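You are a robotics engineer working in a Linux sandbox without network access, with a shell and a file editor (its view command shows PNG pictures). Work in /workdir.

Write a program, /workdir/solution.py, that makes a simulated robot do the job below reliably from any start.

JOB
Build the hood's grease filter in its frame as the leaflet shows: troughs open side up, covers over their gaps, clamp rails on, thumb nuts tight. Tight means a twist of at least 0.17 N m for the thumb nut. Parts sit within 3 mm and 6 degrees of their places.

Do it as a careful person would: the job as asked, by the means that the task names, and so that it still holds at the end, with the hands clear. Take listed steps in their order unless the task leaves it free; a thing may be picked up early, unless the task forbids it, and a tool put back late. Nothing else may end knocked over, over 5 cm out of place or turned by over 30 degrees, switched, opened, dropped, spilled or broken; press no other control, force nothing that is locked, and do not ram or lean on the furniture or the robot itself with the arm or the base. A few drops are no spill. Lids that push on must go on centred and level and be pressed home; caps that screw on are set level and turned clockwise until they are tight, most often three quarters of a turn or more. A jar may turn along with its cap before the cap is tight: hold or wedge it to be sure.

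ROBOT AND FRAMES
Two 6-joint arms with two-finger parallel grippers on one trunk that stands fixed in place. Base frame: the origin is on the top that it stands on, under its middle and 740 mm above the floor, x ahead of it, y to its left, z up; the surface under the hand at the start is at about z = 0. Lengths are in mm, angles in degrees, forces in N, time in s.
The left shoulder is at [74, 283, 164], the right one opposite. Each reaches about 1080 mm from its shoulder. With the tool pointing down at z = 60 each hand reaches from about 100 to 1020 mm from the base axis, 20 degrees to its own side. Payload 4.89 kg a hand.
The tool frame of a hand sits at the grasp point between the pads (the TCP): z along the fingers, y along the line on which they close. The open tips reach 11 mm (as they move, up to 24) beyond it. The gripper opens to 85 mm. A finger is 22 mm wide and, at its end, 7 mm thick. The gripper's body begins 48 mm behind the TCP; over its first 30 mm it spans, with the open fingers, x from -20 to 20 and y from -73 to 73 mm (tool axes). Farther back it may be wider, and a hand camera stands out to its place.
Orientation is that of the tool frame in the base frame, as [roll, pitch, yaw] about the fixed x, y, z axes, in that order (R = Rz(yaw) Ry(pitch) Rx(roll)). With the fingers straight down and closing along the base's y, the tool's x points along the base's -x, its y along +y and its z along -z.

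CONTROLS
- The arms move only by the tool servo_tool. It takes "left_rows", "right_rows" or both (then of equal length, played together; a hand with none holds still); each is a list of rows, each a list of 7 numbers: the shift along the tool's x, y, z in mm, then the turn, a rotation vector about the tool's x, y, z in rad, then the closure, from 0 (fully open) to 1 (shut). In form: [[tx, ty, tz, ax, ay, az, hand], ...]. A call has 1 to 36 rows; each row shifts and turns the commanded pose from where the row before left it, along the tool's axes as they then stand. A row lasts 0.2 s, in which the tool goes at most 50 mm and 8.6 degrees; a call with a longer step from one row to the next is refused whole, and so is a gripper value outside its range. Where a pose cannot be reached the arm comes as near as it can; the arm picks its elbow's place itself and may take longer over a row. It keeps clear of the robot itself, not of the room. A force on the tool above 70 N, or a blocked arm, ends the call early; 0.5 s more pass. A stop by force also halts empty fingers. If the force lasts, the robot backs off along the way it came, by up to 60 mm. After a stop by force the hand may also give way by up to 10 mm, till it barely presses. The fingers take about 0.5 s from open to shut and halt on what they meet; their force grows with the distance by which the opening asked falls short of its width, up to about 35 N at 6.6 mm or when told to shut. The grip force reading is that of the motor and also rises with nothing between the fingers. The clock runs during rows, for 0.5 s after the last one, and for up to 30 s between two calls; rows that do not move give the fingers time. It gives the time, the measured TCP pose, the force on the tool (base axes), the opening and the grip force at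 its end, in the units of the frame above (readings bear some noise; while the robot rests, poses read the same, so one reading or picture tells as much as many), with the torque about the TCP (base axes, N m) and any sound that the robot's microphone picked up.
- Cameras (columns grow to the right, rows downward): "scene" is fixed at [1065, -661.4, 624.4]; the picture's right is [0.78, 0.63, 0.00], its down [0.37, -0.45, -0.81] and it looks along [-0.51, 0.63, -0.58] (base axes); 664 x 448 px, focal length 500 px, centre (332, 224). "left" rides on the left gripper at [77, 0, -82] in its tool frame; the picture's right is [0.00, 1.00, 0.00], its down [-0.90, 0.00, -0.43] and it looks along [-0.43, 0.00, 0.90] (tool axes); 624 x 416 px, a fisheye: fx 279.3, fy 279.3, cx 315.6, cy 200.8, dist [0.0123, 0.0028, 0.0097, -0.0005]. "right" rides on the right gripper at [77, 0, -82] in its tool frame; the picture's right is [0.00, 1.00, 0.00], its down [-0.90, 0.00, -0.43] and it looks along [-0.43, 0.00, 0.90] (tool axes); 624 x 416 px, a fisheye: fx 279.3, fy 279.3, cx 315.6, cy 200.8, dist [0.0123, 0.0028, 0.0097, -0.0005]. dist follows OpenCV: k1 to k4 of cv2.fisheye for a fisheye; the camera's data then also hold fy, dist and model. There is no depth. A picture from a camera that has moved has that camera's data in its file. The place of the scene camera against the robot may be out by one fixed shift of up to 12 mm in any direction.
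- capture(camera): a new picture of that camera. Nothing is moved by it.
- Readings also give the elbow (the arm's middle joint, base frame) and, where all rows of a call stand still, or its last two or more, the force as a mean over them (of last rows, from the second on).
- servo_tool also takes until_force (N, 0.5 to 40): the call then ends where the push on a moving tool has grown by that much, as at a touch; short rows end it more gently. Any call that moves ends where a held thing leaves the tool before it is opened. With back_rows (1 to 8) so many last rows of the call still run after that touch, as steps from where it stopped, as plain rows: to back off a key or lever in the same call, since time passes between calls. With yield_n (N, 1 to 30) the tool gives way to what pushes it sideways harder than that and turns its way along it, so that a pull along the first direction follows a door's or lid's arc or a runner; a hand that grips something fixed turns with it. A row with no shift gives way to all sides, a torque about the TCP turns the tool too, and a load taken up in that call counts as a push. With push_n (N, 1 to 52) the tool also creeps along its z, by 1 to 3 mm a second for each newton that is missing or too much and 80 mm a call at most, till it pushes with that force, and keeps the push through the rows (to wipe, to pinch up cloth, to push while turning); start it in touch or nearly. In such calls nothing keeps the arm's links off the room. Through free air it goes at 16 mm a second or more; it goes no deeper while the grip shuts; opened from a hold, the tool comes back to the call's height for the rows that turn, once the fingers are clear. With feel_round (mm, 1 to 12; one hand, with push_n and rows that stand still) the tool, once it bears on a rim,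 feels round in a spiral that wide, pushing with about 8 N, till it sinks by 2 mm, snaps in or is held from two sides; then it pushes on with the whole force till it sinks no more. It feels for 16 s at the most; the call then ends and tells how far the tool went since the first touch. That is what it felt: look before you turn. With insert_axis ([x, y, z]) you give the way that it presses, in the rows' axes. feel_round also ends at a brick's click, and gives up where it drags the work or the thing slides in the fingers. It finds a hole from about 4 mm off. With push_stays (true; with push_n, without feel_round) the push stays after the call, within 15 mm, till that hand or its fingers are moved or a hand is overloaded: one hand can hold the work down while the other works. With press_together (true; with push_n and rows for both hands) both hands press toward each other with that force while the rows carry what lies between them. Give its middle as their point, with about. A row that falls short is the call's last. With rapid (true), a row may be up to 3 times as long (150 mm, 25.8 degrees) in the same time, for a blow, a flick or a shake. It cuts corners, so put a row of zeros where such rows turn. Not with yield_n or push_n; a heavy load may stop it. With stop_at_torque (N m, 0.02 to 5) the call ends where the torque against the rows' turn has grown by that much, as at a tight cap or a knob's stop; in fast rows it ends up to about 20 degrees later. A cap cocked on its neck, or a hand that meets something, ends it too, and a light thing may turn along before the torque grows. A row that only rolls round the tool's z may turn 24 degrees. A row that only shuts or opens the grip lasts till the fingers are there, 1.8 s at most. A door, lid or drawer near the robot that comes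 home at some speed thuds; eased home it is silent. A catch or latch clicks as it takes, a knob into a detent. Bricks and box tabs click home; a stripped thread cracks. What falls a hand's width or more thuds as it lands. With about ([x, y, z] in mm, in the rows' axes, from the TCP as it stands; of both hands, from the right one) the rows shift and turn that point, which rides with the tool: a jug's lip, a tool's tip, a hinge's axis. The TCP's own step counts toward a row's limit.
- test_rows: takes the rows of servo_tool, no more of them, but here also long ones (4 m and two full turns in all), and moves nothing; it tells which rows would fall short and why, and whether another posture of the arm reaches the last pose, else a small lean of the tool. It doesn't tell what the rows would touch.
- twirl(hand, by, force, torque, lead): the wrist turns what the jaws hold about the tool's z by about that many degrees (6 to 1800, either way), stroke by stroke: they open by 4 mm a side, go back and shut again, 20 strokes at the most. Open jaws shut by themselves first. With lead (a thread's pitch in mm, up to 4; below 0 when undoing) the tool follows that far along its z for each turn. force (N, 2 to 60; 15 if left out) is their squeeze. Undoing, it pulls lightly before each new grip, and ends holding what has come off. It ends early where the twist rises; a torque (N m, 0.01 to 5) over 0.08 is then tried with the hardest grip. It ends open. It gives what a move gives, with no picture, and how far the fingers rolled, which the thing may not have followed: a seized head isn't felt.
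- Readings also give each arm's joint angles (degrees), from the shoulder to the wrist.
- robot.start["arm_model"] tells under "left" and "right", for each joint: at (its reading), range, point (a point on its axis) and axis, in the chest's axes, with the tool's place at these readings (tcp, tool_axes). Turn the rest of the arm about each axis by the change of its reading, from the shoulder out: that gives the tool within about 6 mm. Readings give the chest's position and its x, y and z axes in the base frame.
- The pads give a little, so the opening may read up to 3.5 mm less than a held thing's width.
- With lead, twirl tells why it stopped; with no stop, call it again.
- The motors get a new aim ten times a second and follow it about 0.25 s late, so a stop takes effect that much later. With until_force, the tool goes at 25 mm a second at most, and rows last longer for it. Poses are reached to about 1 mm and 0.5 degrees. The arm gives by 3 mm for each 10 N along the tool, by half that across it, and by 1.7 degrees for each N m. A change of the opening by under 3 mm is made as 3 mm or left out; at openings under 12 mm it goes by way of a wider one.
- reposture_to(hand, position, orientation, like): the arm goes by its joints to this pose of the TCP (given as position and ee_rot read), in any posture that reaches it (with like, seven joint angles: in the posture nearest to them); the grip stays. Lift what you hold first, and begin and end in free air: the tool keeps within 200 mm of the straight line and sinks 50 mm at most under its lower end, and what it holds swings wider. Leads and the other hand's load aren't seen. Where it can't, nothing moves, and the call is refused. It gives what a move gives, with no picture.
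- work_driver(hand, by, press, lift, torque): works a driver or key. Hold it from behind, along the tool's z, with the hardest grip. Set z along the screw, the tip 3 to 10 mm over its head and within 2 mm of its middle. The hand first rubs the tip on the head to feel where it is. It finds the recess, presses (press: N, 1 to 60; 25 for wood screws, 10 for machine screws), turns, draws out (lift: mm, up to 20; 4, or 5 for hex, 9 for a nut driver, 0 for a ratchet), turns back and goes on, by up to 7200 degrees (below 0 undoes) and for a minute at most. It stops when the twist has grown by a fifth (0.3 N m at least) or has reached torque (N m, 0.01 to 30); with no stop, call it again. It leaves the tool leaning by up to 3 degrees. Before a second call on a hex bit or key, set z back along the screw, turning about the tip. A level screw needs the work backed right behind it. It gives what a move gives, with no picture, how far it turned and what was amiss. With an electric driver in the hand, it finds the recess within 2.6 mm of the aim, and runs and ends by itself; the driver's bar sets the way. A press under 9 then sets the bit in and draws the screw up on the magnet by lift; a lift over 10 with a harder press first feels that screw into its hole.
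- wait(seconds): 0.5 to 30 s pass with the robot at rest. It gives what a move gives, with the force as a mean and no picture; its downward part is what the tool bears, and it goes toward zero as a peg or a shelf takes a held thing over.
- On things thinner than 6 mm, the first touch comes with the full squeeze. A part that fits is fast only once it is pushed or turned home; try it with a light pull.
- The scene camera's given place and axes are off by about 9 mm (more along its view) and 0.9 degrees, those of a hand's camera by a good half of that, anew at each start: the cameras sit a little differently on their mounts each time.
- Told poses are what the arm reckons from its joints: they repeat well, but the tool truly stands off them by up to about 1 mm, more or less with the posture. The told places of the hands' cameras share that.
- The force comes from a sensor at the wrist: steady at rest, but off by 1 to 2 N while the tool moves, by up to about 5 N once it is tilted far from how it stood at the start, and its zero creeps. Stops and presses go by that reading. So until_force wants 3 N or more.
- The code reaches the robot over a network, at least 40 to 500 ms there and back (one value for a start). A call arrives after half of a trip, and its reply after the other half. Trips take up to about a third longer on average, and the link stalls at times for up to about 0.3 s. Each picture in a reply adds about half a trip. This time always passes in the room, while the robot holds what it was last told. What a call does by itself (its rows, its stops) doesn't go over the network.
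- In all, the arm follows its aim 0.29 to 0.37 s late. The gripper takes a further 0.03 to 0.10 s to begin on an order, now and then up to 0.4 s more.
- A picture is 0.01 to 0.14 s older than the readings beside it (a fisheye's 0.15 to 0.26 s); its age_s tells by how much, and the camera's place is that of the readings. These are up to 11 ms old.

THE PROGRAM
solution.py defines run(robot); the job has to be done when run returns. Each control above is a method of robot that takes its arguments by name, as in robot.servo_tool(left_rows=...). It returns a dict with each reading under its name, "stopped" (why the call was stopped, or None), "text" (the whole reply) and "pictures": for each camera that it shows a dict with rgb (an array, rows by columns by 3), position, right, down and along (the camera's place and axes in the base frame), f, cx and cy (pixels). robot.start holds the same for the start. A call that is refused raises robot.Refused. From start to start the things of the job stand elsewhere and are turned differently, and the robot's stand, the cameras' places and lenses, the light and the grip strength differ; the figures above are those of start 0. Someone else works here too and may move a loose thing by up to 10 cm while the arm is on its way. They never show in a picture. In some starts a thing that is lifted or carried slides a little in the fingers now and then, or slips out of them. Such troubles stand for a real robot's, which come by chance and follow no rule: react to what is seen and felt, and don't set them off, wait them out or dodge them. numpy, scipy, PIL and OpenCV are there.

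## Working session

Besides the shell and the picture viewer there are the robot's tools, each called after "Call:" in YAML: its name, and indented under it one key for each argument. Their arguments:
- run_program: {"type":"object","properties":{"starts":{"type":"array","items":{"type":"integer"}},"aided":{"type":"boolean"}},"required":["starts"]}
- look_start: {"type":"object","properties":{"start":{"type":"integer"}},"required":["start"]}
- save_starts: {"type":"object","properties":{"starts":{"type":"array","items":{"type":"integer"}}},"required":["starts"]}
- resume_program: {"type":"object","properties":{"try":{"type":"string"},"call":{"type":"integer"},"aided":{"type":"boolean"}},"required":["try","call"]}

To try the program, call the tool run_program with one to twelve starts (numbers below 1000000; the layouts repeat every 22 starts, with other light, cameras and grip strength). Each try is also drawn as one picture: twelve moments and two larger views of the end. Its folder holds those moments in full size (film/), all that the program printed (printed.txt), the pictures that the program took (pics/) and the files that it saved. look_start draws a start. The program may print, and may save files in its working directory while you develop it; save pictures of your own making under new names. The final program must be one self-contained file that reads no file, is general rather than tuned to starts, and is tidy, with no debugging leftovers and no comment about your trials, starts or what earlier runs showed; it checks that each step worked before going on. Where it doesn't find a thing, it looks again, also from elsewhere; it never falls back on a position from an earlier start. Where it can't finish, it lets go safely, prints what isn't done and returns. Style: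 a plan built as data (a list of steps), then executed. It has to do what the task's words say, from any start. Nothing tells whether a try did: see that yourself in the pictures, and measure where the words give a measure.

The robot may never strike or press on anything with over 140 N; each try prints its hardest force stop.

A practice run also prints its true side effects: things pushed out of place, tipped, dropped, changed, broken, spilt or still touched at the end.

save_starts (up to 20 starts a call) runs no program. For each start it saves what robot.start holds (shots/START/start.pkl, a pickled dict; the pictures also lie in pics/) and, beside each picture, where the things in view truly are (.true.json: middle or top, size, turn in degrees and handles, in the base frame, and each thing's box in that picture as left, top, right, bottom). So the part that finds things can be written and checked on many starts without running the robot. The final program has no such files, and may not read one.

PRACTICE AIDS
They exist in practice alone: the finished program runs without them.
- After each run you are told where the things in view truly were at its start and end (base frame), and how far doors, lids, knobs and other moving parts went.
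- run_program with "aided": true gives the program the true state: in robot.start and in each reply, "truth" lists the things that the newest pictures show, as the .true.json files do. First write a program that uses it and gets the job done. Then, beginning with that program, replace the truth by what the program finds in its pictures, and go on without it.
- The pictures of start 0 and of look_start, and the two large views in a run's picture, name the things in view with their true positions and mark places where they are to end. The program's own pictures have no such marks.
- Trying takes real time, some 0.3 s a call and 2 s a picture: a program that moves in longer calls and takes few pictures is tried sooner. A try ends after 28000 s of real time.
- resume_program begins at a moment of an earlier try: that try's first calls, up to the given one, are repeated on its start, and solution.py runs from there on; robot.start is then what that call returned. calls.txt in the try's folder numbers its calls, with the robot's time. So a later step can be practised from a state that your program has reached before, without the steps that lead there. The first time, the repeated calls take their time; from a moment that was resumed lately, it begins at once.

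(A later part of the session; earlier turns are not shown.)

```bash
cd /workdir && sed -n 1230,1704p solution.py
```

```text
            raise Trouble(f"no {kind.shape.name} is to be seen")
        thing = max(candidates, key=lambda thing: overlap(thing, self.frame) + (
            0.001 * thing.middle[1] if kind is NUTS else self.promise(thing) + 0.1 * (thing.middle[2] > 30)))
        self.loose.remove(thing)
        self.target = thing.middle
        return thing

    def touch(self, thing):
        """Notes where the part in work is; it is no stray any more."""
        self.handled = Thing(thing.shape, thing.pose)
        if self.near_stray(thing):
            self.stray = None

    def look_again(self, kind):
        """Looks for a part that has gone astray, and for the frame."""
        if self.stray is not None:
            above = tool_at((max(self.stray[0], 430), self.stray[1], 260))
            self.scan(kind, self.look_from(self.handiest([above], kind.side), above))
        self.scan(kind, self.search_frame(self.use(kind.side), "frame"))

    # taking a part and setting it down

    def room(self, tool, opening):
        """How far the hand at this pose is from the frame, the leaflet and the loose parts."""
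        points = apply(tool, np.vstack([halfway(corners) for corners in hand_boxes(opening) + [CAMERA]]))
        return min(thing.distance(points).min() for thing in self.loose + [self.frame, self.leaflet] if thing)

    def take(self, arm, kind, thing, grip, opening):
        """Grips the part with the tool at the pose grip on it, and lifts it."""
        back = shift(z=-APPROACH)
        above = thing.pose @ grip @ back
        self.vain_grips.append(thing.pose @ grip)
        if self.room(above, opening) < 2:
            arm.travel(shift(z=40) @ above, opening=opening)
            if arm.feel_towards(above) > 3:
                raise Trouble(f"there is no room for the hand at the {kind.shape.name}")
            arm.move(above)
        else:
            arm.travel(above, opening=opening)
        view = arm.look()
        fit = refine(kind.shape, thing.pose, [view], (2, 2, 0.05, 0.02, 0.02, 0.02 if kind.shape is NUT else 1),
                     (6, 4, 3, 2), self.loose + [self.frame])
        if fit.holds(0.3) and gap(fit.pose, thing.pose) < 5:
            thing.pose = fit.pose
        elif not self.frame.hides(thing, view):
            raise Trouble(f"the {kind.shape.name} is not where it was")
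        self.touch(thing)
        arm.align(thing.pose @ grip @ back)
        short = arm.feel_towards(thing.pose @ grip)
        if short > 8:
            raise Trouble(f"the fingers met something on their way down to the {kind.shape.name}")
        if short > 1.5:
            arm.move(arm.pose @ shift(z=-1))
        arm.set_opening(kind.squeeze)
        if abs(arm.width - kind.width) > kind.slack:
            arm.let_go(opening)
            raise Trouble(f"the {kind.shape.name} is not well in the fingers")
        slid = (inv(thing.pose @ grip) @ arm.pose)[:3, 3] * [1, 0, 1]
        arm.load = Load(kind.shape, inv(grip @ shift(*slid)), arm.pose, arm.width)
        self.vain_grips.pop()
        arm.rise(25)

    def set_down(self, arm, tool, opening):
        """Lowers what the hand holds at this pose till it is borne, and lets go."""
        arm.travel(shift(z=20) @ tool, height=125 if arm.load.shape is NUT else 170)
        arm.feel_towards(shift(z=-10) @ tool, force=4)
        arm.move(shift(z=0.7) @ arm.pose)
        arm.let_go(opening)
        arm.rise(40)

    def refit_load(self, arm, kind, view):
        """Sees how the part lies in the fingers."""
        def fit(starts, count):
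            return best_fit(refine(kind.shape, pose, [view], kind.play)
                            for pose in [held] + list(likeliest(kind.shape, starts, [view], count)))

        held = arm.held.pose
        best = fit(around(held, span(2, 1), span(3, 0.75)), 1) if kind.shape is not NUT else fit([held], 0)
        if not best.holds(0.5):
            wide = fit([held @ shift(x, y, z) @ turn(y=pitch) for pitch in span(15, 1.5)
                        for x in span(16, 2) for y in span(1.5, 1.5) for z in span(6, 3)], 3)
            best = wide if wide.share > best.share + 0.08 or not best.holds(0.35) else best
        if not best.holds(0.35):
            raise Trouble(f"the {kind.shape.name} has turned in the fingers")
        arm.load.pose = inv(arm.pose) @ best.pose

    def set_in(self, arm, kind, seat, rest):
        """Brings the held part over its seat and lowers it till it is borne at the height rest."""
        def tool(height, x=0.0, y=0.0):
            return self.frame.pose @ seat @ shift(x, y, height - seat[2, 3]) @ inv(arm.load.pose)

        def look(at_load):
            view = arm.look()
            if at_load:
                self.refit_load(arm, kind, view)
            view.blank(arm.held.corners)
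            return view

        # Down in the frame the ends of a trough or cover are lost among the frame's own edges.
        sunk = rest < 32
        for trial, retry in enumerate(RETRIES):
            if sunk or not trial:
                site = tool(kind.carry, kind.aside[0] + 10 * (trial % 3), np.copysign(kind.aside[1], inv(seat)[1, 3]))
                arm.travel(site, height=site[2, 3] + 2 * tilt(arm.held.pose))
                views = [look(at_load=True)]
                self.refit_frame(views)
            arm.move(tool(max(kind.hover, 56)), tool(kind.hover), stride=20)
            views = [look(at_load=False)] if sunk else [views[0], look(at_load=True)]
            self.refit_frame(views)
            if kind is NUTS:
                self.refit_stud(seat, views)
            arm.align(tool(kind.hover, *retry))
            if kind.hover > 53:
                arm.move(tool(52, *retry), stride=20)
            arm.feel_towards(tool(rest - 3, *retry))
            above = (inv(self.frame.pose) @ arm.held.pose)[2, 3] - rest
            if above < kind.proud:
                self.frame.pose = shift(*(self.frame.pose @ seat)[:3, :2] @ retry) @ self.frame.pose
                self.handled = arm.held
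                return
            arm.rise(12)
            if rest + above > (34.5 if sunk else 51.5):
                raise Trouble(f"something lies on the seat of the {kind.shape.name}")
        raise Trouble(f"the {kind.shape.name} does not go into its seat")

    # troughs, covers and rails

    def grip_on(self, arm, kind, bar):
        """Turns the bar's pose end for end if it is better gripped so; returns the opening for that."""
        def merit(choice):
            tool = bar.pose @ turn(z=choice[0]) @ kind.grip
            return arm.ease(tool) + 4 * min(self.room(tool, choice[1]), 4) + 0.2 * choice[1]

        angle, opening = max(((angle, opening) for angle in (0, 180) for opening in kind.openings), key=merit)
        bar.pose = bar.pose @ turn(z=angle)
        return opening

    def feel_trough(self, arm, pose, apart=140.0):
        """Touches the floor of a trough in its seat near both ends; returns the pose that this tells."""
        pairs = [[pose @ shift(x) @ turn(z=angle) @ grip_at(0, fingertip(0)) for x in (-apart / 2, apart / 2)]
                 for angle in (0, 180)]
        heights = []
        for tool in max(pairs, key=lambda pair: min(map(arm.ease, pair))):
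            arm.travel(shift(z=16) @ tool, height=75, opening=0)
            arm.feel_towards(shift(z=-4) @ tool, force=4)
            heights.append(arm.pose[2, 3])
            arm.rise(45)
        slope = (heights[0] - heights[1]) / apart
        return pose @ shift(z=abs(slope) * TROUGH.corners[:, 0].max()) @ turn(y=np.degrees(slope))

    def inspect_bar(self, kind, bar, side):
        """Sees from close by how a bar lies; returns the free seat that it lies in, if any."""
        in_frame, flat = overlap(bar, self.frame), levelled(bar.pose)
        heights = (kind.seats[0][2, 3], 32) if in_frame else (0, BOARD)
        along = [flat @ turn(z=angle) @ turn(y=-kind.peer * in_frame) @ shift(z=75) @ kind.grip for angle in (0, 180)]
        across = [flat @ turn(z=angle) @ grip_at(0, 125) for angle in (90, -90)]
        arm, views, others = self.handiest(along, side), [], self.loose + [self.frame]
        for tools in (along, across):
            arm.travel(max(tools, key=arm.ease), height=95 if in_frame else 115, opening=kind.openings[0])
            views.append(arm.look())
            if in_frame:
                self.refit_frame(views, [bar])
            fit = fit_bar(kind.shape, bar.pose, views, others)
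            seat = self.seat_under(kind, fit.pose, 28)
            if seat is not None:
                down = fit_seated_bar(kind.shape, self.frame.pose @ seat, views, others)
                as_good = down.share > max(0.5, fit.share - 0.18) and down.lengthwise > fit.lengthwise - 0.25
                if as_good and colours_agree(kind.shape, down.pose, views[0]):
                    bar.pose = shift(z=seat[2, 3]) @ on_bench(down.pose)
                    # A trough's end that does not show may have stayed on the ledge behind the seat.
                    felt = self.feel_trough(arm, bar.pose) if kind is TROUGHS and down.crosswise < 0.75 else bar.pose
                    if tilt(felt) < 1.1:
                        return seat
                    bar.pose = felt
                    return None
            elif fit.holds(0.6) and rests(fit.pose, heights):
                break
            if not arm.reaches(across):
                break
        built = any(gap(self.frame.pose @ part.pose, fit.pose) < 14 for part in self.built)
        plain = fit.holds(0.5 if in_frame else 0.45) and colours_agree(kind.shape, fit.pose, views[0])
        if built or not plain or Thing(kind.shape, fit.pose).corners[:, 2].min() < -6:
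            raise Trouble(f"no {kind.shape.name} lies where one was seen")
        bar.pose = resting(fit.pose, heights)
        return None

    def route(self, kind, bar):
        """The arm that moves the bar next, the seat that it takes it to, and the seat that it is meant for.

        A seat that the arm on the bars' side cannot reach is filled first, by way of one that both reach.
        """
        def ease(side, pose):
            return max(self.arms[side].ease(pose @ turn(z=angle) @ kind.grip) for angle in (0, 180))

        def merit(choice):
            side, seat = choice
            worst = min(ease(side, bar.pose), ease(side, self.frame.pose @ seat))
            return (worst > (OUT_OF_REACH if side == kind.side else -10), seat is goal, side == kind.side, worst)

        beyond = [seat for seat in self.free[kind] if ease(kind.side, self.frame.pose @ seat) == OUT_OF_REACH]
        under = self.seat_under(kind, bar.pose, 25)
        goal = (beyond + ([] if under is None else [under]) + self.free[kind])[0]
        return *max(((side, seat) for side in self.arms for seat in self.free[kind]), key=merit), goal

    def lay_bar(self, kind):
        if self.before is None:
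            arm = self.use(kind.side)
            self.before = self.look_from(arm, lookouts(arm)["frame"]), self.frame.pose
        bar, side = self.seek(kind), kind.side
        for _ in range(5):
            lies_in = self.inspect_bar(kind, bar, side)
            side, seat, goal = self.route(kind, bar)
            if lies_in is goal:
                self.touch(bar)
                return self.build_in(kind, goal, inv(self.frame.pose) @ bar.pose)
            arm = self.use(side)
            opening = self.grip_on(arm, kind, bar)
            self.take(arm, kind, bar, kind.grip, opening)
            seat = max((seat @ turn(z=angle) for angle in (0, 180)), key=lambda seat: sum(
                arm.ease(self.frame.pose @ seat @ shift(x) @ kind.grip) for x in (0, kind.aside[0] + 20)))
            self.set_in(arm, kind, seat, seat[2, 3])
            bar.pose = self.frame.pose @ seat
            arm.let_go(kind.release)
            arm.rise(30)
        raise Trouble(f"the {kind.shape.name} does not stay in its seat")

    # thumb nuts

    def refit_stud(self, seat, views):
        """Shifts the frame so that this stud is just where it shows."""
        pose = self.frame.pose @ shift(*seat[:2, 3])
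        fit = refine(STUD, pose, views, (1.5, 1.5, 0.05, 0.02, 0.02, 0.02), (4, 3, 2, 1.5))
        if fit.share > 0.4 and gap(fit.pose, pose) < 2.5:
            self.frame.pose = shift(*(fit.pose - pose)[:2, 3]) @ self.frame.pose

    def stud_at(self, wheel):
        """The seat of the stud, if any, that a nut with its wheel at this place is on."""
        local = apply(inv(self.frame.pose), wheel)
        return next((seat for seat in NUTS.seats if norm((local - seat[:3, 3])[:2]) < 9 and local[2] > 28), None)

    def inspect_nut(self, arm, nut):
        """Looks at a nut from two sides to see where and which way up it lies; returns the views."""
        place = nut.middle
        lean = 18 * arm.presses_leaflet(tool_at((*place[:2], 50)))
        above = shift(max(place[0], 310), place[1]) @ turn(y=-lean)
        pairs = [[above @ tool_at((0, 0, 105 + lean / 2), yaw + step) for step in (0, side)]
                 for yaw in np.arange(0, 360, 40) + 15 * len(self.failures) for side in (80, -80)]
        views, spots = [], []
        for tool in max(pairs, key=lambda pair: 1.5 * arm.ease(pair[0]) + arm.ease(pair[1])):
            arm.travel(tool, height=105, opening=NUTS.openings[0])
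            views.append(arm.look())
            seen = [spot.middle for spot in find_nuts(views[-1], place, 60, place[2])]
            if not seen:
                raise Trouble("no thumb nut lies where one was seen")
            spots.append(min(seen, key=lambda spot: norm(spot - (spots[0] if spots else place))))
        wheel, off = meeting(views, spots)
        seat = self.stud_at(wheel)
        fit = fit_nut(views, wheel, [self.frame]) if seat is None else fit_screwed_nut(views, self.frame.pose @ seat)
        if fit is None or off > 6:
            raise Trouble("no thumb nut lies where one was seen")
        nut.pose = resting(shift(*fit.pose[:3, 3]) if tilt(fit.pose) < 4 else fit.pose, (0, BOARD))
        return views

    def nut_grip(self, arm, nut, grips, view):
        """The best of these grips (the tool's pose on the nut, a bonus), and the opening for it."""
        def merit(choice):
            (grip, bonus), opening = choice
            tool = nut.pose @ grip
            tips = apply(tool, np.vstack([halfway(corners[corners[:, 2] > 0]) for corners in hand_boxes(opening)[:5:4]]))
            low = tips[tips[:, 2] < BOARD + 1] * [1, 1, 0] + [0, 0, BOARD]
            on_board = len(low) > 0 and green(view.colours(low)[0]).any()
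            # Nothing may be in the hand's way, and nothing but the nut between the closing fingers.
            blocked = any(self.room(tool @ shift(z=-back), width) < -0.3
                          for back, width in ((APPROACH, opening), (5, opening), (5, NUTS.width + 3)))
            tried = sum(gap(tool, old) < 20 and abs(tool[:3, 1] @ old[:3, 1]) > 0.97 for old in self.vain_grips)
            return (arm.ease(tool) + 4 * min(self.room(tool, opening), 5) + 0.5 * opening + bonus
                    - 15 * on_board - 80 * blocked - 30 * tried)

        (grip, _), opening = max(((grip, opening) for grip in grips for opening in NUTS.openings), key=merit)
        return grip, opening

    def bare_spot(self, arm):
        for name in ("side", "far", "near"):
            spot = free_board(self.look_from(arm, lookouts(arm)[name]), (500, 320 * arm.sign), 200)
            if spot is not None:
                return spot
        raise Trouble("there is no room to turn a thumb nut over")

    def turn_up(self, arm, nut, view, spot):
        """Takes a nut across its wheel with the tool leaning, tips it towards upright and sets it down on the spot.

        Where there is no room for that grip, it is taken any way that it can be and only brought into the open.
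        """
        wheel, lean, floor = apply(nut.pose, [0, 0, WHEEL]), tilt(nut.pose), nut.corners[:, 2].min()
        pitches = np.array([-1, -0.5, 0]) * min(30, 0.4 * lean) if lean > 20 else [25, 32, 40]
        grips = []
        for off in np.r_[span(12, 6), 30:331:15]:
            bonus = -1.5 * min(abs(off), 30) * (20 < lean < 165)
            for pitch in pitches:
                tool = tool_at(wheel, heading(nut.pose[:3, 2]) + 180 + off) @ turn(y=pitch)
                tool = tool @ shift(z=6 - fingertip(NUTS.width))
                lowest = apply(tool, hand_boxes(NUTS.width)[0])[:, 2].min()
                grips.append((inv(nut.pose) @ shift(z=max(0, floor + 1.2 - lowest)) @ tool, bonus - 0.4 * pitch))
        grip, opening = self.nut_grip(arm, nut, grips, view)
        self.take(arm, LYING_NUTS, nut, grip, opening)
        axis, wheel = arm.load.pose[:3, 2], apply(arm.load.pose, [0, 0, WHEEL])
        pitch = np.clip(90 + heading(axis[::2]), 0, 50)
        tool = max((tool_at(spot + [0, 0, 13], yaw) @ turn(y=pitch) @ shift(*-wheel) for yaw in range(0, 360, 30)),
                   key=arm.ease)
        self.set_down(arm, tool, 36)
        nut.pose = shift(*spot)
        self.touch(nut)

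    def make_ready(self, arm, nut):
        """Sees to it that the nut stands upright where the upright tool can take it; returns a view of it."""
        spot = None
        for _ in range(5):
            view = self.inspect_nut(arm, nut)[-1]
            tools = [nut.pose @ turn(z=yaw) @ NUTS.grip for yaw in (0, 90, 180, 270)]
            # Far out in front, the upright tool would lay the upper arm on the leaflet.
            too_far = (spot is None and not self.failures_at(nut) and not overlap(nut, self.frame)
                       and any(arm.presses_leaflet(tool) for tool in tools))
            if tilt(nut.pose) < 20 and arm.reaches(tools) and not too_far:
                return view
            spot = self.bare_spot(arm) if spot is None else spot
            self.turn_up(arm, nut, view, spot)
        raise Trouble("the thumb nut does not stay upright")

    def regrip(self, arm, seat, turned):
        """Takes the nut afresh, with the wrist rolled back for a full stroke; returns the twist read before that."""
        arm.set_opening(NUTS.release)
        arm.roll(-STROKE - arm.rolled, 23.5)
        place = self.frame.pose @ seat @ shift(z=max(0, ON_STUD - seat[2, 3] - turned / 360)) @ NUTS.grip
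        arm.align(tool_at(place[:3, 3], yaw_and_swing(arm.pose)[0]), within=0.8)
        unloaded = arm.twist
        arm.set_opening(NUTS.squeeze)
        if abs(arm.width - NUTS.width) > NUTS.slack:
            raise Trouble("the thumb nut is not on its stud")
        return unloaded

    def tighten(self, arm, seat, turned):
        """Runs the nut down in quick strokes, then tightens it by small steps till the twist is reached."""
        while turned < THREAD + 1100:
            rate = 23.5 if turned < THREAD - 400 else 12
            angle, stopped = arm.roll(STROKE - arm.rolled, rate, lead=1.0, stop_at_torque=0.15)
            turned += angle
            unloaded = self.regrip(arm, seat, turned)
            for _ in range(15 if stopped else 0):
                turned += arm.roll(3.5, 4)[0]
                if abs(arm.twist - unloaded) > TIGHT:
                    arm.set_opening(NUTS.release)
                    return arm.rise(30)
        raise Trouble("the thumb nut does not come tight")

    def put_on_stud(self, arm, nut, view):
        """Sets an upright nut on a free stud; returns that seat."""
        grip, opening = self.nut_grip(arm, nut, [(turn(z=yaw) @ NUTS.grip, 0) for yaw in range(0, 360, 10)], view)
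        nut.pose = nut.pose @ grip @ inv(NUTS.grip)
        self.take(arm, NUTS, nut, NUTS.grip, opening)
        seat = max(self.free[NUTS], key=lambda seat: arm.sign * (self.frame.pose @ seat)[1, 3])
        start = arm.rolled_back(tool_at(apply(self.frame.pose @ seat, [0, 0, 35])), STROKE - 10)
        self.set_in(arm, NUTS, seat @ turn(z=heading((inv(self.frame.pose) @ start)[:3, 0])), ON_STUD)
        arm.load = None
        if tilt(arm.pose) < 178.5:
            self.regrip(arm, seat, 0.0)
        return seat

    def take_up(self, arm, nut, seat):
        """Grips a nut that is already on its stud; returns how far it has been turned."""
        if not any(seat is free for free in self.free[NUTS]):
            raise Trouble("the thumb nut that was seen is tight already")
        self.touch(nut)
        self.frame.pose = shift(*(nut.pose - self.frame.pose @ seat)[:2, 3]) @ self.frame.pose
        tool = arm.rolled_back(nut.pose @ NUTS.grip, STROKE)
        arm.travel(tool @ shift(z=-APPROACH), opening=NUTS.openings[0])
        arm.feel_towards(tool)
        turned = 360 * np.clip(ON_STUD + 1 - nut.pose[2, 3], 0, 6)
        self.regrip(arm, seat, turned)
        return turned

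    def screw_on(self, kind):
        nut = self.seek(kind)
        arm = self.handiest([tool_at((*nut.middle[:2], 40), yaw) for yaw in (0, 90, 180, 270)], kind.side)
        view = self.make_ready(arm, nut)
        seat = self.stud_at(nut.middle)
        if seat is None:
            seat, turned = self.put_on_stud(arm, nut, view), 0.0
        else:
            turned = self.take_up(arm, nut, seat)
        self.tighten(arm, seat, turned)
        nut.pose = self.frame.pose @ seat
        self.inspect_nut(arm, nut)
        off = inv(self.frame.pose @ seat) @ nut.pose
        if norm(off[:2, 3]) > 4 or abs(off[2, 3]) > 3.5:
            raise Trouble("the thumb nut is not down on its rail")
        self.build_in(kind, seat, seat)

    # carrying out the plan

    def free_hands(self):
        """Puts back what a hand holds, and lifts the hands off the work."""
        for arm in self.arms.values():
            if arm.load:
                if arm.pose[2, 3] < 100:
                    arm.rise(25)
                self.set_down(arm, arm.load.taken_at, arm.load.width + 8)
            elif arm.pose[2, 3] < 100:
                if arm.reading("grip_force") > 10:
                    arm.set_opening(arm.width + 8)
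                arm.rise(105 - arm.pose[2, 3])

    def take_stock(self, lost_at):
        """Notes where a failed attempt has left its part, and forgets where the others lay."""
        self.loose = []
        if self.target is not None:
            self.failures.append(self.target)
        if lost_at is not None:
            self.stray = lost_at
        elif self.handled:
            self.stray, self.loose = self.handled.middle, [self.handled]

    def attempt(self, step, tries=10):
        for trial in range(tries):
            self.target = self.handled = None
            try:
                if trial:
                    self.free_hands()
                    if step.subject in self.free:
                        self.look_again(step.subject)
                step.action(self, step.subject)
                return True
            except (Trouble, self.robot.Refused, ValueError, cv2.error) as trouble:  # the last two: a fit has failed
                print(f"{step.name}: {trouble}")
                self.take_stock(getattr(trouble, "place", None))
        return False

    def withdraw(self):
        for action in [self.free_hands] + [lambda arm=arm: self.park(arm) for arm in self.arms.values()]:
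            try:
                action()
            except (Trouble, self.robot.Refused) as trouble:
                print(f"withdrawing: {trouble}")


@dataclass(frozen=True)
class Step:
    name: str
    action: object
    subject: object


def steps(action, kind):
    return [Step(f"{kind.shape.name} {number + 1}", action, kind) for number in range(len(kind.seats))]


PLAN = [
    Step("survey by the left hand", Job.survey, "left"),
    Step("look at the leaflet", Job.locate_leaflet, "left"),
    Step("survey by the right hand", Job.survey, "right"),
    *steps(Job.lay_bar, TROUGHS),
    *steps(Job.lay_bar, COVERS),
    *steps(Job.lay_bar, RAILS),
    Step("second look at the leaflet", Job.locate_leaflet, "right"),
    *steps(Job.screw_on, NUTS),
    Step("leaflet back in its place", Job.put_leaflet_back, "right"),
]


def run(robot):
    job = Job(robot)
    for index, step in enumerate(PLAN):
        if not job.attempt(step):
            print("Not done:", ", ".join(step.name for step in PLAN[index:]))
            break
    job.withdraw()
```

Call:
run_program:
  starts: [5500,5502,5504,5505,5508,5509,5511,5513,5515,5517,5519,5521]
  aided: false

```text
start 5500: the program ran to its end; ended at 1133 s after 572 calls; force stops 0; side effects: none; picture: runs/030_start5500/film.png
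truly, at the start (base frame, mm): filter frame middle [507.0, 16.0, 24.0], turned 95.0 degrees; baffle trough middle [571.0, -295.0, 17.0], turned 90.0 degrees; baffle trough middle [505.0, -295.0, 17.0], turned 90.0 degrees; baffle trough middle [439.0, -295.0, 17.0], turned 90.0 degrees; baffle trough middle [373.0, -295.0, 17.0], turned 90.0 degrees; baffle cover middle [503.0, 325.0, 17.0], turned 91.0 degrees; baffle cover middle [437.0, 324.0, 17.0], turned 91.0 degrees; baffle cover middle [371.0, 322.0, 17.0], turned 91.0 degrees; clamp rail middle [635.0, 329.0, 26.0], turned 91.0 degrees; clamp rail middle [569.0, 327.0, 26.0], turned 91.0 degrees; thumb nut middle [654.0, -439.0, 12.0], turned 9.0 degrees; thumb nut middle [584.0, -480.0, 8.0], turned -32.0 degrees; thumb nut middle [684.0, -52.0, 8.0], turned -95.0 degrees; thumb nut middle [624.0, -180.0, 16.0], turned -45.0 degrees; trough board middle [505.0, -295.0, 4.0], turned 90.0 degrees; cover board middle [503.0, 325.0, 4.0], turned 91.0 degrees
truly, at the end (base frame, mm): filter frame middle [505.0, 15.0, 24.0], turned 95.0 degrees; baffle trough middle [475.0, 12.0, 12.0], turned 95.0 degrees; baffle trough middle [415.0, 7.0, 12.0], turned 95.0 degrees; baffle trough middle [594.0, 23.0, 12.0], turned 95.0 degrees; baffle trough middle [535.0, 17.0, 12.0], turned 95.0 degrees; baffle cover middle [446.0, 10.0, 23.0], turned -85.0 degrees; baffle cover middle [506.0, 15.0, 23.0], turned -85.0 degrees; baffle cover middle [565.0, 20.0, 23.0], turned 95.0 degrees; clamp rail middle [495.0, 135.0, 50.0], turned 5.0 degrees; clamp rail middle [516.0, -104.0, 50.0], turned -175.0 degrees; thumb nut middle [400.0, 127.0, 43.0], turned 113.0 degrees; thumb nut middle [589.0, 144.0, 43.0], turned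 10.0 degrees; thumb nut middle [422.0, -114.0, 43.0], turned 87.0 degrees; thumb nut middle [611.0, -97.0, 43.0], turned 102.0 degrees

start 5502: the program ran to its end; ended at 1498 s after 742 calls; force stops 0; side effects: none; picture: runs/030_start5502/film.png
truly, at the start (base frame, mm): filter frame middle [470.0, 10.0, 24.0], turned 89.0 degrees; baffle trough middle [572.0, -285.0, 17.0], turned 87.0 degrees; baffle trough middle [506.0, -282.0, 17.0], turned 87.0 degrees; baffle trough middle [440.0, -279.0, 17.0], turned 87.0 degrees; baffle trough middle [375.0, -276.0, 17.0], turned 87.0 degrees; baffle cover middle [509.0, 319.0, 17.0], turned 90.0 degrees; baffle cover middle [443.0, 319.0, 17.0], turned 90.0 degrees; baffle cover middle [377.0, 319.0, 17.0], turned 90.0 degrees; clamp rail middle [641.0, 318.0, 26.0], turned 90.0 degrees; clamp rail middle [575.0, 319.0, 26.0], turned 90.0 degrees; thumb nut middle [524.0, -493.0, 8.0], turned -1.0 degrees; thumb nut middle [594.0, -504.0, 8.0], turned 54.0 degrees; thumb nut middle [659.0, 20.0, 8.0], turned -1.0 degrees; thumb nut middle [692.0, -351.0, 8.0], turned 31.0 degrees; cover board middle [509.0, 319.0, 4.0], turned 90.0 degrees; trough board middle [506.0, -282.0, 4.0], turned 87.0 degrees
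truly, at the end (base frame, mm): filter frame middle [470.0, 11.0, 24.0], turned 89.0 degrees; baffle trough middle [379.0, 13.0, 12.0], turned 89.0 degrees; baffle trough middle [439.0, 11.0, 12.0], turned 89.0 degrees; baffle trough middle [560.0, 9.0, 12.0], turned 89.0 degrees; baffle trough middle [500.0, 10.0, 12.0], turned 89.0 degrees; baffle cover middle [409.0, 11.0, 23.0], turned -91.0 degrees; baffle cover middle [469.0, 10.0, 23.0], turned -91.0 degrees; baffle cover middle [529.0, 9.0, 23.0], turned -91.0 degrees; clamp rail middle [468.0, -110.0, 50.0], turned -1.0 degrees; clamp rail middle [472.0, 131.0, 50.0], turned -1.0 degrees; thumb nut middle [567.0, 130.0, 43.0], turned -86.0 degrees; thumb nut middle [377.0, 133.0, 43.0], turned 151.0 degrees; thumb nut middle [563.0, -112.0, 43.0], turned 77.0 degrees; thumb nut middle [373.0, -109.0, 43.0], turned -45.0 degrees
trough 4: the trough is not where it was
clamp rail 2: the clamp rail has left the left hand
thumb nut 2: the thumb nut has left the right hand

start 5504: the program ran to its end; ended at 1046 s after 641 calls; force stops 0; side effects: none; picture: runs/030_start5504/film.png
truly, at the start (base frame, mm): filter frame middle [487.0, 7.0, 24.0], turned 95.0 degrees; baffle trough middle [571.0, -295.0, 17.0], turned 90.0 degrees; baffle trough middle [505.0, -295.0, 17.0], turned 90.0 degrees; baffle trough middle [439.0, -295.0, 17.0], turned 90.0 degrees; baffle trough middle [373.0, -295.0, 17.0], turned 90.0 degrees; baffle cover middle [505.0, 315.0, 17.0], turned 90.0 degrees; baffle cover middle [439.0, 315.0, 17.0], turned 90.0 degrees; baffle cover middle [373.0, 315.0, 17.0], turned 90.0 degrees; clamp rail middle [660.0, 386.0, 26.0], turned -96.0 degrees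; clamp rail middle [571.0, 315.0, 26.0], turned 90.0 degrees; thumb nut middle [674.0, -128.0, 8.0], turned 65.0 degrees; thumb nut middle [641.0, -265.0, 16.0], turned -138.0 degrees; thumb nut middle [433.0, -429.0, 8.0], turned -19.0 degrees; thumb nut middle [612.0, -456.0, 8.0], turned 108.0 degrees; cover board middle [505.0, 315.0, 4.0], turned 90.0 degrees; trough board middle [505.0, -295.0, 4.0], turned 90.0 degrees
truly, at the end (base frame, mm): filter frame middle [488.0, 6.0, 24.0], turned 95.0 degrees; baffle trough middle [398.0, -1.0, 12.0], turned 95.0 degrees; baffle trough middle [457.0, 3.0, 12.0], turned 95.0 degrees; baffle trough middle [577.0, 15.0, 12.0], turned 95.0 degrees; baffle trough middle [518.0, 9.0, 12.0], turned 95.0 degrees; baffle cover middle [428.0, 0.0, 23.0], turned -85.0 degrees; baffle cover middle [488.0, 6.0, 23.0], turned -85.0 degrees; baffle cover middle [547.0, 10.0, 23.0], turned 95.0 degrees; clamp rail middle [499.0, -114.0, 50.0], turned -175.0 degrees; clamp rail middle [478.0, 126.0, 50.0], turned 5.0 degrees; thumb nut middle [403.0, -123.0, 43.0], turned 156.0 degrees; thumb nut middle [592.0, -107.0, 43.0], turned -83.0 degrees; thumb nut middle [572.0, 135.0, 43.0], turned 166.0 degrees; thumb nut middle [383.0, 118.0, 43.0], turned -112.0 degrees
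trough 2: the trough is not where it was

start 5505: the program ran to its end; ended at 1100 s after 628 calls; force stops 0; side effects: none; picture: runs/030_start5505/film.png
truly, at the start (base frame, mm): filter frame middle [487.0, 105.0, 24.0], turned 91.0 degrees; baffle trough middle [571.0, -195.0, 17.0], turned 90.0 degrees; baffle trough middle [505.0, -195.0, 17.0], turned 90.0 degrees; baffle trough middle [439.0, -195.0, 17.0], turned 90.0 degrees; baffle trough middle [373.0, -195.0, 17.0], turned 90.0 degrees; baffle cover middle [505.0, 415.0, 17.0], turned 90.0 degrees; baffle cover middle [439.0, 415.0, 17.0], turned 90.0 degrees; baffle cover middle [366.0, 386.0, 17.0], turned 93.0 degrees; clamp rail middle [637.0, 415.0, 26.0], turned 90.0 degrees; clamp rail middle [571.0, 415.0, 26.0], turned 90.0 degrees; thumb nut middle [683.0, -290.0, 12.0], turned -91.0 degrees; thumb nut middle [685.0, -151.0, 8.0], turned 48.0 degrees; thumb nut middle [656.0, 72.0, 8.0], turned 158.0 degrees; thumb nut middle [419.0, -334.0, 8.0], turned 49.0 degrees; trough board middle [505.0, -195.0, 4.0], turned 90.0 degrees; cover board middle [505.0, 415.0, 4.0], turned 90.0 degrees
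truly, at the end (base frame, mm): filter frame middle [486.0, 106.0, 24.0], turned 91.0 degrees; baffle trough middle [456.0, 106.0, 12.0], turned 91.0 degrees; baffle trough middle [395.0, 105.0, 12.0], turned 91.0 degrees; baffle trough middle [576.0, 107.0, 12.0], turned 91.0 degrees; baffle trough middle [516.0, 106.0, 12.0], turned 91.0 degrees; baffle cover middle [485.0, 106.0, 23.0], turned -89.0 degrees; baffle cover middle [426.0, 105.0, 23.0], turned 91.0 degrees; baffle cover middle [545.0, 108.0, 23.0], turned 91.0 degrees; clamp rail middle [488.0, -14.0, 50.0], turned 1.0 degrees; clamp rail middle [484.0, 227.0, 50.0], turned 1.0 degrees; thumb nut middle [389.0, 226.0, 43.0], turned -64.0 degrees; thumb nut middle [583.0, -13.0, 43.0], turned -157.0 degrees; thumb nut middle [393.0, -16.0, 43.0], turned 9.0 degrees; thumb nut middle [579.0, 229.0, 43.0], turned -49.0 degrees
trough 2: the trough has left the right hand
trough 2: the trough has left the right hand
cover 1: the cover has left the left hand

start 5508: the program ran to its end; ended at 1251 s after 611 calls; force stops 0; side effects: none; picture: runs/030_start5508/film.png
truly, at the start (base frame, mm): filter frame middle [466.0, 96.0, 24.0], turned 89.0 degrees; baffle trough middle [571.0, -195.0, 17.0], turned 90.0 degrees; baffle trough middle [505.0, -195.0, 17.0], turned 90.0 degrees; baffle trough middle [439.0, -195.0, 17.0], turned 90.0 degrees; baffle trough middle [373.0, -195.0, 17.0], turned 90.0 degrees; baffle cover middle [504.0, 426.0, 17.0], turned 99.0 degrees; baffle cover middle [439.0, 416.0, 17.0], turned 99.0 degrees; baffle cover middle [374.0, 405.0, 17.0], turned 99.0 degrees; clamp rail middle [634.0, 448.0, 26.0], turned 99.0 degrees; clamp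 rail middle [569.0, 437.0, 26.0], turned 99.0 degrees; thumb nut middle [645.0, 22.0, 8.0], turned 149.0 degrees; thumb nut middle [470.0, -328.0, 11.0], turned -79.0 degrees; thumb nut middle [693.0, -255.0, 8.0], turned 10.0 degrees; thumb nut middle [682.0, 183.0, 8.0], turned -177.0 degrees; leaflet middle [177.0, 117.0, 133.0], turned 89.0 degrees; trough board middle [505.0, -195.0, 4.0], turned 90.0 degrees
truly, at the end (base frame, mm): filter frame middle [464.0, 96.0, 24.0], turned 89.0 degrees; baffle trough middle [374.0, 99.0, 12.0], turned 89.0 degrees; baffle trough middle [434.0, 97.0, 12.0], turned 88.0 degrees; baffle trough middle [554.0, 95.0, 12.0], turned 89.0 degrees; baffle trough middle [494.0, 96.0, 12.0], turned 89.0 degrees; baffle cover middle [405.0, 97.0, 23.0], turned -91.0 degrees; baffle cover middle [524.0, 94.0, 23.0], turned 89.0 degrees; baffle cover middle [464.0, 96.0, 23.0], turned 88.0 degrees; clamp rail middle [461.0, -25.0, 50.0], turned 179.0 degrees; clamp rail middle [467.0, 217.0, 50.0], turned -1.0 degrees; thumb nut middle [366.0, -22.0, 43.0], turned 135.0 degrees; thumb nut middle [372.0, 219.0, 43.0], turned 81.0 degrees; thumb nut middle [562.0, 215.0, 43.0], turned 30.0 degrees; thumb nut middle [556.0, -27.0, 43.0], turned 47.0 degrees
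thumb nut 1: the thumb nut is not where it was
thumb nut 1: the frame is not to be seen
thumb nut 1: the frame is not to be seen

start 5509: the program ran to its end; ended at 1065 s after 652 calls; force stops 0; side effects: none; picture: runs/030_start5509/film.png
truly, at the start (base frame, mm): filter frame middle [485.0, 11.0, 24.0], turned 90.0 degrees; baffle trough middle [574.0, -319.0, 17.0], turned 87.0 degrees; baffle trough middle [508.0, -316.0, 17.0], turned 87.0 degrees; baffle trough middle [442.0, -313.0, 17.0], turned 87.0 degrees; baffle trough middle [376.0, -310.0, 17.0], turned 87.0 degrees; baffle cover middle [505.0, 315.0, 17.0], turned 90.0 degrees; baffle cover middle [439.0, 315.0, 17.0], turned 90.0 degrees; baffle cover middle [371.0, 282.0, 17.0], turned -83.0 degrees; clamp rail middle [684.0, 298.0, 23.0], turned 88.0 degrees; clamp rail middle [571.0, 315.0, 26.0], turned 90.0 degrees; thumb nut middle [489.0, -451.0, 10.0], turned 177.0 degrees; thumb nut middle [673.0, -13.0, 8.0], turned -138.0 degrees; thumb nut middle [682.0, 83.0, 8.0], turned 87.0 degrees; thumb nut middle [655.0, -107.0, 8.0], turned 93.0 degrees; cover board middle [505.0, 315.0, 4.0], turned 90.0 degrees; leaflet middle [187.0, -10.0, 133.0], turned 91.0 degrees
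truly, at the end (base frame, mm): filter frame middle [485.0, 10.0, 24.0], turned 90.0 degrees; baffle trough middle [515.0, 10.0, 12.0], turned 90.0 degrees; baffle trough middle [395.0, 10.0, 12.0], turned 90.0 degrees; baffle trough middle [575.0, 11.0, 12.0], turned 90.0 degrees; baffle trough middle [455.0, 10.0, 12.0], turned 90.0 degrees; baffle cover middle [485.0, 9.0, 23.0], turned -90.0 degrees; baffle cover middle [544.0, 10.0, 23.0], turned 90.0 degrees; baffle cover middle [424.0, 10.0, 23.0], turned 90.0 degrees; clamp rail middle [486.0, -111.0, 50.0], turned 0.0 degrees; clamp rail middle [484.0, 130.0, 50.0], turned 0.0 degrees; thumb nut middle [389.0, 131.0, 43.0], turned 17.0 degrees; thumb nut middle [580.0, -111.0, 43.0], turned -92.0 degrees; thumb nut middle [390.0, -111.0, 43.0], turned 133.0 degrees; thumb nut middle [579.0, 131.0, 43.0], turned -98.0 degrees

start 5511: the program ran to its end; ended at 1261 s after 693 calls; force stops 0; side effects: none; picture: runs/030_start5511/film.png
truly, at the start (base frame, mm): filter frame middle [495.0, 110.0, 24.0], turned 90.0 degrees; baffle trough middle [571.0, -195.0, 17.0], turned 90.0 degrees; baffle trough middle [505.0, -195.0, 17.0], turned 90.0 degrees; baffle trough middle [439.0, -195.0, 17.0], turned 90.0 degrees; baffle trough middle [373.0, -195.0, 17.0], turned 90.0 degrees; baffle cover middle [508.0, 417.0, 17.0], turned 88.0 degrees; baffle cover middle [442.0, 420.0, 17.0], turned 88.0 degrees; baffle cover middle [376.0, 422.0, 17.0], turned 88.0 degrees; clamp rail middle [640.0, 413.0, 26.0], turned 88.0 degrees; clamp rail middle [574.0, 415.0, 26.0], turned 88.0 degrees; thumb nut middle [468.0, -388.0, 8.0], turned -62.0 degrees; thumb nut middle [663.0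, 26.0, 8.0], turned -87.0 degrees; thumb nut middle [394.0, -62.0, 11.0], turned -136.0 degrees; thumb nut middle [674.0, 158.0, 8.0], turned 83.0 degrees; cover board middle [508.0, 417.0, 4.0], turned 88.0 degrees; trough board middle [505.0, -195.0, 4.0], turned 90.0 degrees
truly, at the end (base frame, mm): filter frame middle [495.0, 109.0, 24.0], turned 90.0 degrees; baffle trough middle [465.0, 109.0, 12.0], turned 90.0 degrees; baffle trough middle [525.0, 109.0, 12.0], turned 90.0 degrees; baffle trough middle [584.0, 109.0, 12.0], turned 90.0 degrees; baffle trough middle [404.0, 110.0, 12.0], turned 90.0 degrees; baffle cover middle [494.0, 109.0, 23.0], turned 90.0 degrees; baffle cover middle [554.0, 108.0, 23.0], turned 90.0 degrees; baffle cover middle [434.0, 109.0, 23.0], turned 90.0 degrees; clamp rail middle [496.0, -11.0, 50.0], turned 0.0 degrees; clamp rail middle [494.0, 230.0, 50.0], turned 0.0 degrees; thumb nut middle [590.0, 230.0, 43.0], turned -168.0 degrees; thumb nut middle [400.0, -12.0, 43.0], turned 93.0 degrees; thumb nut middle [400.0, 230.0, 43.0], turned 19.0 degrees; thumb nut middle [590.0, -12.0, 43.0], turned 179.0 degrees
cover 1: the cover has left the left hand
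clamp rail 1: the clamp rail has left the left hand
thumb nut 4: the thumb nut has left the right hand

start 5513: the program ran to its end; ended at 149 s after 62 calls; force stops 0; side effects: none; picture: runs/030_start5513/film.png
truly, at the start (base frame, mm): filter frame middle [480.0, 3.0, 24.0], turned 88.0 degrees; baffle trough middle [571.0, -295.0, 17.0], turned 90.0 degrees; baffle trough middle [505.0, -295.0, 17.0], turned 90.0 degrees; baffle trough middle [439.0, -270.0, 17.0], turned -85.0 degrees; baffle trough middle [373.0, -295.0, 17.0], turned 90.0 degrees; baffle cover middle [505.0, 306.0, 17.0], turned 91.0 degrees; baffle cover middle [439.0, 305.0, 17.0], turned 91.0 degrees; baffle cover middle [373.0, 304.0, 17.0], turned 91.0 degrees; clamp rail middle [668.0, 322.0, 26.0], turned -100.0 degrees; clamp rail middle [571.0, 306.0, 26.0], turned 91.0 degrees; thumb nut middle [692.0, -355.0, 8.0], turned 51.0 degrees; thumb nut middle [684.0, -214.0, 8.0], turned -111.0 degrees; thumb nut middle [662.0, -35.0, 8.0], turned 37.0 degrees; thumb nut middle [538.0, -490.0, 8.0], turned 135.0 degrees; cover board middle [505.0, 306.0, 4.0], turned 91.0 degrees; trough board middle [505.0, -295.0, 4.0], turned 90.0 degrees
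truly, at the end (base frame, mm): filter frame middle [480.0, 3.0, 24.0], turned 88.0 degrees; baffle trough middle [571.0, -295.0, 17.0], turned 90.0 degrees; baffle trough middle [505.0, -295.0, 17.0], turned 90.0 degrees; baffle trough middle [439.0, -270.0, 17.0], turned -85.0 degrees; baffle trough middle [373.0, -295.0, 17.0], turned 90.0 degrees; baffle cover middle [505.0, 306.0, 17.0], turned 91.0 degrees; baffle cover middle [439.0, 305.0, 17.0], turned 91.0 degrees; baffle cover middle [373.0, 304.0, 17.0], turned 91.0 degrees; clamp rail middle [668.0, 322.0, 26.0], turned -100.0 degrees; clamp rail middle [571.0, 306.0, 26.0], turned 91.0 degrees; thumb nut middle [692.0, -355.0, 8.0], turned 51.0 degrees; thumb nut middle [684.0, -214.0, 8.0], turned -111.0 degrees; thumb nut middle [662.0, -35.0, 8.0], turned 37.0 degrees; thumb nut middle [538.0, -490.0, 8.0], turned 135.0 degrees
survey by the left hand: the views of the frame do not agree
survey by the left hand: the views of the frame do not agree
survey by the left hand: the views of the frame do not agree
survey by the left hand: the views of the frame do not agree
survey by the left hand: the views of the frame do not agree
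survey by the left hand: the views of the frame do not agree
survey by the left hand: the views of the frame do not agree
survey by the left hand: the views of the frame do not agree
survey by the left hand: the views of the frame do not agree
survey by the left hand: the views of the frame do not agree
Not done: survey by the left hand, look at the leaflet, survey by the right hand, trough 1, trough 2, trough 3, trough 4, cover 1, cover 2, cover 3, clamp rail 1, clamp rail 2, second look at the leaflet, thumb nut 1, thumb nut 2, thumb nut 3, thumb nut 4, leaflet back in its place

start 5515: the program ran to its end; ended at 944 s after 545 calls; force stops 0; side effects: none; picture: runs/030_start5515/film.png
truly, at the start (base frame, mm): filter frame middle [472.0, 46.0, 24.0], turned -91.0 degrees; baffle trough middle [571.0, -245.0, 17.0], turned 90.0 degrees; baffle trough middle [505.0, -245.0, 17.0], turned 90.0 degrees; baffle trough middle [439.0, -245.0, 17.0], turned 90.0 degrees; baffle trough middle [373.0, -245.0, 17.0], turned 90.0 degrees; baffle cover middle [509.0, 366.0, 17.0], turned 91.0 degrees; baffle cover middle [443.0, 365.0, 17.0], turned 91.0 degrees; baffle cover middle [377.0, 364.0, 17.0], turned 91.0 degrees; clamp rail middle [693.0, 311.0, 22.0], turned -90.0 degrees; clamp rail middle [575.0, 367.0, 26.0], turned 91.0 degrees; thumb nut middle [388.0, -389.0, 8.0], turned 106.0 degrees; thumb nut middle [643.0, -409.0, 8.0], turned -98.0 degrees; thumb nut middle [651.0, 8.0, 8.0], turned -7.0 degrees; thumb nut middle [564.0, -431.0, 8.0], turned -134.0 degrees; trough board middle [505.0, -245.0, 4.0], turned 90.0 degrees; cover board middle [509.0, 366.0, 4.0], turned 91.0 degrees
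truly, at the end (base frame, mm): filter frame middle [470.0, 46.0, 24.0], turned -91.0 degrees; baffle trough middle [380.0, 48.0, 12.0], turned 89.0 degrees; baffle trough middle [440.0, 47.0, 12.0], turned 89.0 degrees; baffle trough middle [560.0, 45.0, 12.0], turned 89.0 degrees; baffle trough middle [501.0, 46.0, 12.0], turned 89.0 degrees; baffle cover middle [410.0, 47.0, 23.0], turned -91.0 degrees; baffle cover middle [470.0, 45.0, 23.0], turned -91.0 degrees; baffle cover middle [530.0, 45.0, 23.0], turned 90.0 degrees; clamp rail middle [469.0, -75.0, 50.0], turned 180.0 degrees; clamp rail middle [472.0, 167.0, 50.0], turned -1.0 degrees; thumb nut middle [377.0, 168.0, 43.0], turned 4.0 degrees; thumb nut middle [374.0, -74.0, 43.0], turned 133.0 degrees; thumb nut middle [564.0, -76.0, 43.0], turned -144.0 degrees; thumb nut middle [567.0, 166.0, 43.0], turned 70.0 degrees

start 5517: the program ran to its end; ended at 1232 s after 619 calls; force stops 0; side effects: none; picture: runs/030_start5517/film.png
truly, at the start (base frame, mm): filter frame middle [469.0, -2.0, 24.0], turned 86.0 degrees; baffle trough middle [571.0, -295.0, 17.0], turned 90.0 degrees; baffle trough middle [505.0, -295.0, 17.0], turned 90.0 degrees; baffle trough middle [439.0, -295.0, 17.0], turned 90.0 degrees; baffle trough middle [373.0, -295.0, 17.0], turned 90.0 degrees; baffle cover middle [506.0, 333.0, 17.0], turned 89.0 degrees; baffle cover middle [440.0, 334.0, 17.0], turned 89.0 degrees; baffle cover middle [375.0, 385.0, 17.0], turned -86.0 degrees; clamp rail middle [638.0, 331.0, 26.0], turned 89.0 degrees; clamp rail middle [572.0, 332.0, 26.0], turned 89.0 degrees; thumb nut middle [621.0, -222.0, 16.0], turned -125.0 degrees; thumb nut middle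 [374.0, -459.0, 8.0], turned -67.0 degrees; thumb nut middle [689.0, -406.0, 8.0], turned 122.0 degrees; thumb nut middle [686.0, -94.0, 8.0], turned -144.0 degrees; trough board middle [505.0, -295.0, 4.0], turned 90.0 degrees; cover board middle [506.0, 333.0, 4.0], turned 89.0 degrees
truly, at the end (base frame, mm): filter frame middle [469.0, -1.0, 24.0], turned 86.0 degrees; baffle trough middle [379.0, 5.0, 12.0], turned 86.0 degrees; baffle trough middle [439.0, 1.0, 12.0], turned 86.0 degrees; baffle trough middle [559.0, -8.0, 12.0], turned 86.0 degrees; baffle trough middle [498.0, -4.0, 12.0], turned 85.0 degrees; baffle cover middle [469.0, -1.0, 23.0], turned 86.0 degrees; baffle cover middle [529.0, -6.0, 23.0], turned 86.0 degrees; baffle cover middle [410.0, 4.0, 23.0], turned 86.0 degrees; clamp rail middle [477.0, 118.0, 50.0], turned -4.0 degrees; clamp rail middle [460.0, -121.0, 50.0], turned -4.0 degrees; thumb nut middle [365.0, -115.0, 43.0], turned 7.0 degrees; thumb nut middle [383.0, 127.0, 43.0], turned -152.0 degrees; thumb nut middle [573.0, 112.0, 43.0], turned -91.0 degrees; thumb nut middle [554.0, -129.0, 43.0], turned 49.0 degrees
trough 4: the trough has left the right hand

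start 5519: the program ran to its end; ended at 1007 s after 624 calls; force stops 0; side effects: none; picture: runs/030_start5519/film.png
truly, at the start (base frame, mm): filter frame middle [449.0, 7.0, 24.0], turned 85.0 degrees; baffle trough middle [571.0, -295.0, 17.0], turned 90.0 degrees; baffle trough middle [509.0, -328.0, 17.0], turned 87.0 degrees; baffle trough middle [439.0, -295.0, 17.0], turned 90.0 degrees; baffle trough middle [373.0, -295.0, 17.0], turned 90.0 degrees; baffle cover middle [505.0, 315.0, 17.0], turned 90.0 degrees; baffle cover middle [439.0, 315.0, 17.0], turned 90.0 degrees; baffle cover middle [373.0, 315.0, 17.0], turned 90.0 degrees; clamp rail middle [637.0, 315.0, 26.0], turned 90.0 degrees; clamp rail middle [571.0, 315.0, 26.0], turned 90.0 degrees; thumb nut middle [681.0, -389.0, 10.0], turned 100.0 degrees; thumb nut middle [644.0, -82.0, 8.0], turned 76.0 degrees; thumb nut middle [629.0, -333.0, 16.0], turned 35.0 degrees; thumb nut middle [653.0, -452.0, 8.0], turned -24.0 degrees; cover board middle [505.0, 315.0, 4.0], turned 90.0 degrees; trough board middle [505.0, -295.0, 4.0], turned 90.0 degrees
truly, at the end (base frame, mm): filter frame middle [448.0, 6.0, 24.0], turned 85.0 degrees; baffle trough middle [359.0, 14.0, 12.0], turned 85.0 degrees; baffle trough middle [417.0, 8.0, 12.0], turned 85.0 degrees; baffle trough middle [477.0, 3.0, 12.0], turned 85.0 degrees; baffle trough middle [538.0, -1.0, 12.0], turned 85.0 degrees; baffle cover middle [387.0, 10.0, 23.0], turned -95.0 degrees; baffle cover middle [448.0, 6.0, 23.0], turned -95.0 degrees; baffle cover middle [507.0, 1.0, 23.0], turned -95.0 degrees; clamp rail middle [438.0, -114.0, 50.0], turned -5.0 degrees; clamp rail middle [459.0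, 126.0, 50.0], turned -5.0 degrees; thumb nut middle [553.0, 119.0, 43.0], turned 11.0 degrees; thumb nut middle [532.0, -123.0, 43.0], turned -56.0 degrees; thumb nut middle [343.0, -107.0, 43.0], turned 78.0 degrees; thumb nut middle [363.0, 134.0, 43.0], turned -161.0 degrees

start 5521: the program ran to its end; ended at 1156 s after 664 calls; force stops 0; side effects: none; picture: runs/030_start5521/film.png
truly, at the start (base frame, mm): filter frame middle [454.0, -32.0, 24.0], turned 86.0 degrees; baffle trough middle [574.0, -354.0, 17.0], turned 86.0 degrees; baffle trough middle [509.0, -349.0, 17.0], turned 86.0 degrees; baffle trough middle [443.0, -345.0, 17.0], turned 86.0 degrees; baffle trough middle [369.0, -351.0, 17.0], turned -106.0 degrees; baffle cover middle [507.0, 278.0, 17.0], turned 86.0 degrees; baffle cover middle [441.0, 283.0, 17.0], turned 86.0 degrees; baffle cover middle [375.0, 287.0, 17.0], turned 86.0 degrees; clamp rail middle [638.0, 270.0, 26.0], turned 86.0 degrees; clamp rail middle [572.0, 274.0, 26.0], turned 86.0 degrees; thumb nut middle [628.0, -400.0, 16.0], turned 37.0 degrees; thumb nut middle [634.0, -185.0, 8.0], turned -7.0 degrees; thumb nut middle [668.0, -271.0, 16.0], turned -180.0 degrees; thumb nut middle [655.0, -78.0, 8.0], turned 154.0 degrees; trough board middle [509.0, -349.0, 4.0], turned 86.0 degrees; cover board middle [507.0, 278.0, 4.0], turned 86.0 degrees
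truly, at the end (base frame, mm): filter frame middle [454.0, -35.0, 24.0], turned 86.0 degrees; baffle trough middle [363.0, -28.0, 12.0], turned 86.0 degrees; baffle trough middle [424.0, -33.0, 12.0], turned 87.0 degrees; baffle trough middle [543.0, -41.0, 12.0], turned 86.0 degrees; baffle trough middle [484.0, -37.0, 12.0], turned -94.0 degrees; baffle cover middle [453.0, -34.0, 23.0], turned -93.0 degrees; baffle cover middle [394.0, -30.0, 23.0], turned -94.0 degrees; baffle cover middle [514.0, -38.0, 23.0], turned -94.0 degrees; clamp rail middle [461.0, 86.0, 50.0], turned -4.0 degrees; clamp rail middle [447.0, -155.0, 50.0], turned -3.0 degrees; thumb nut middle [367.0, 92.0, 43.0], turned -74.0 degrees; thumb nut middle [351.0, -149.0, 43.0], turned 173.0 degrees; thumb nut middle [556.0, 80.0, 43.0], turned -83.0 degrees; thumb nut middle [541.0, -162.0, 43.0], turned -105.0 degrees
cover 2: the cover is not where it was
```

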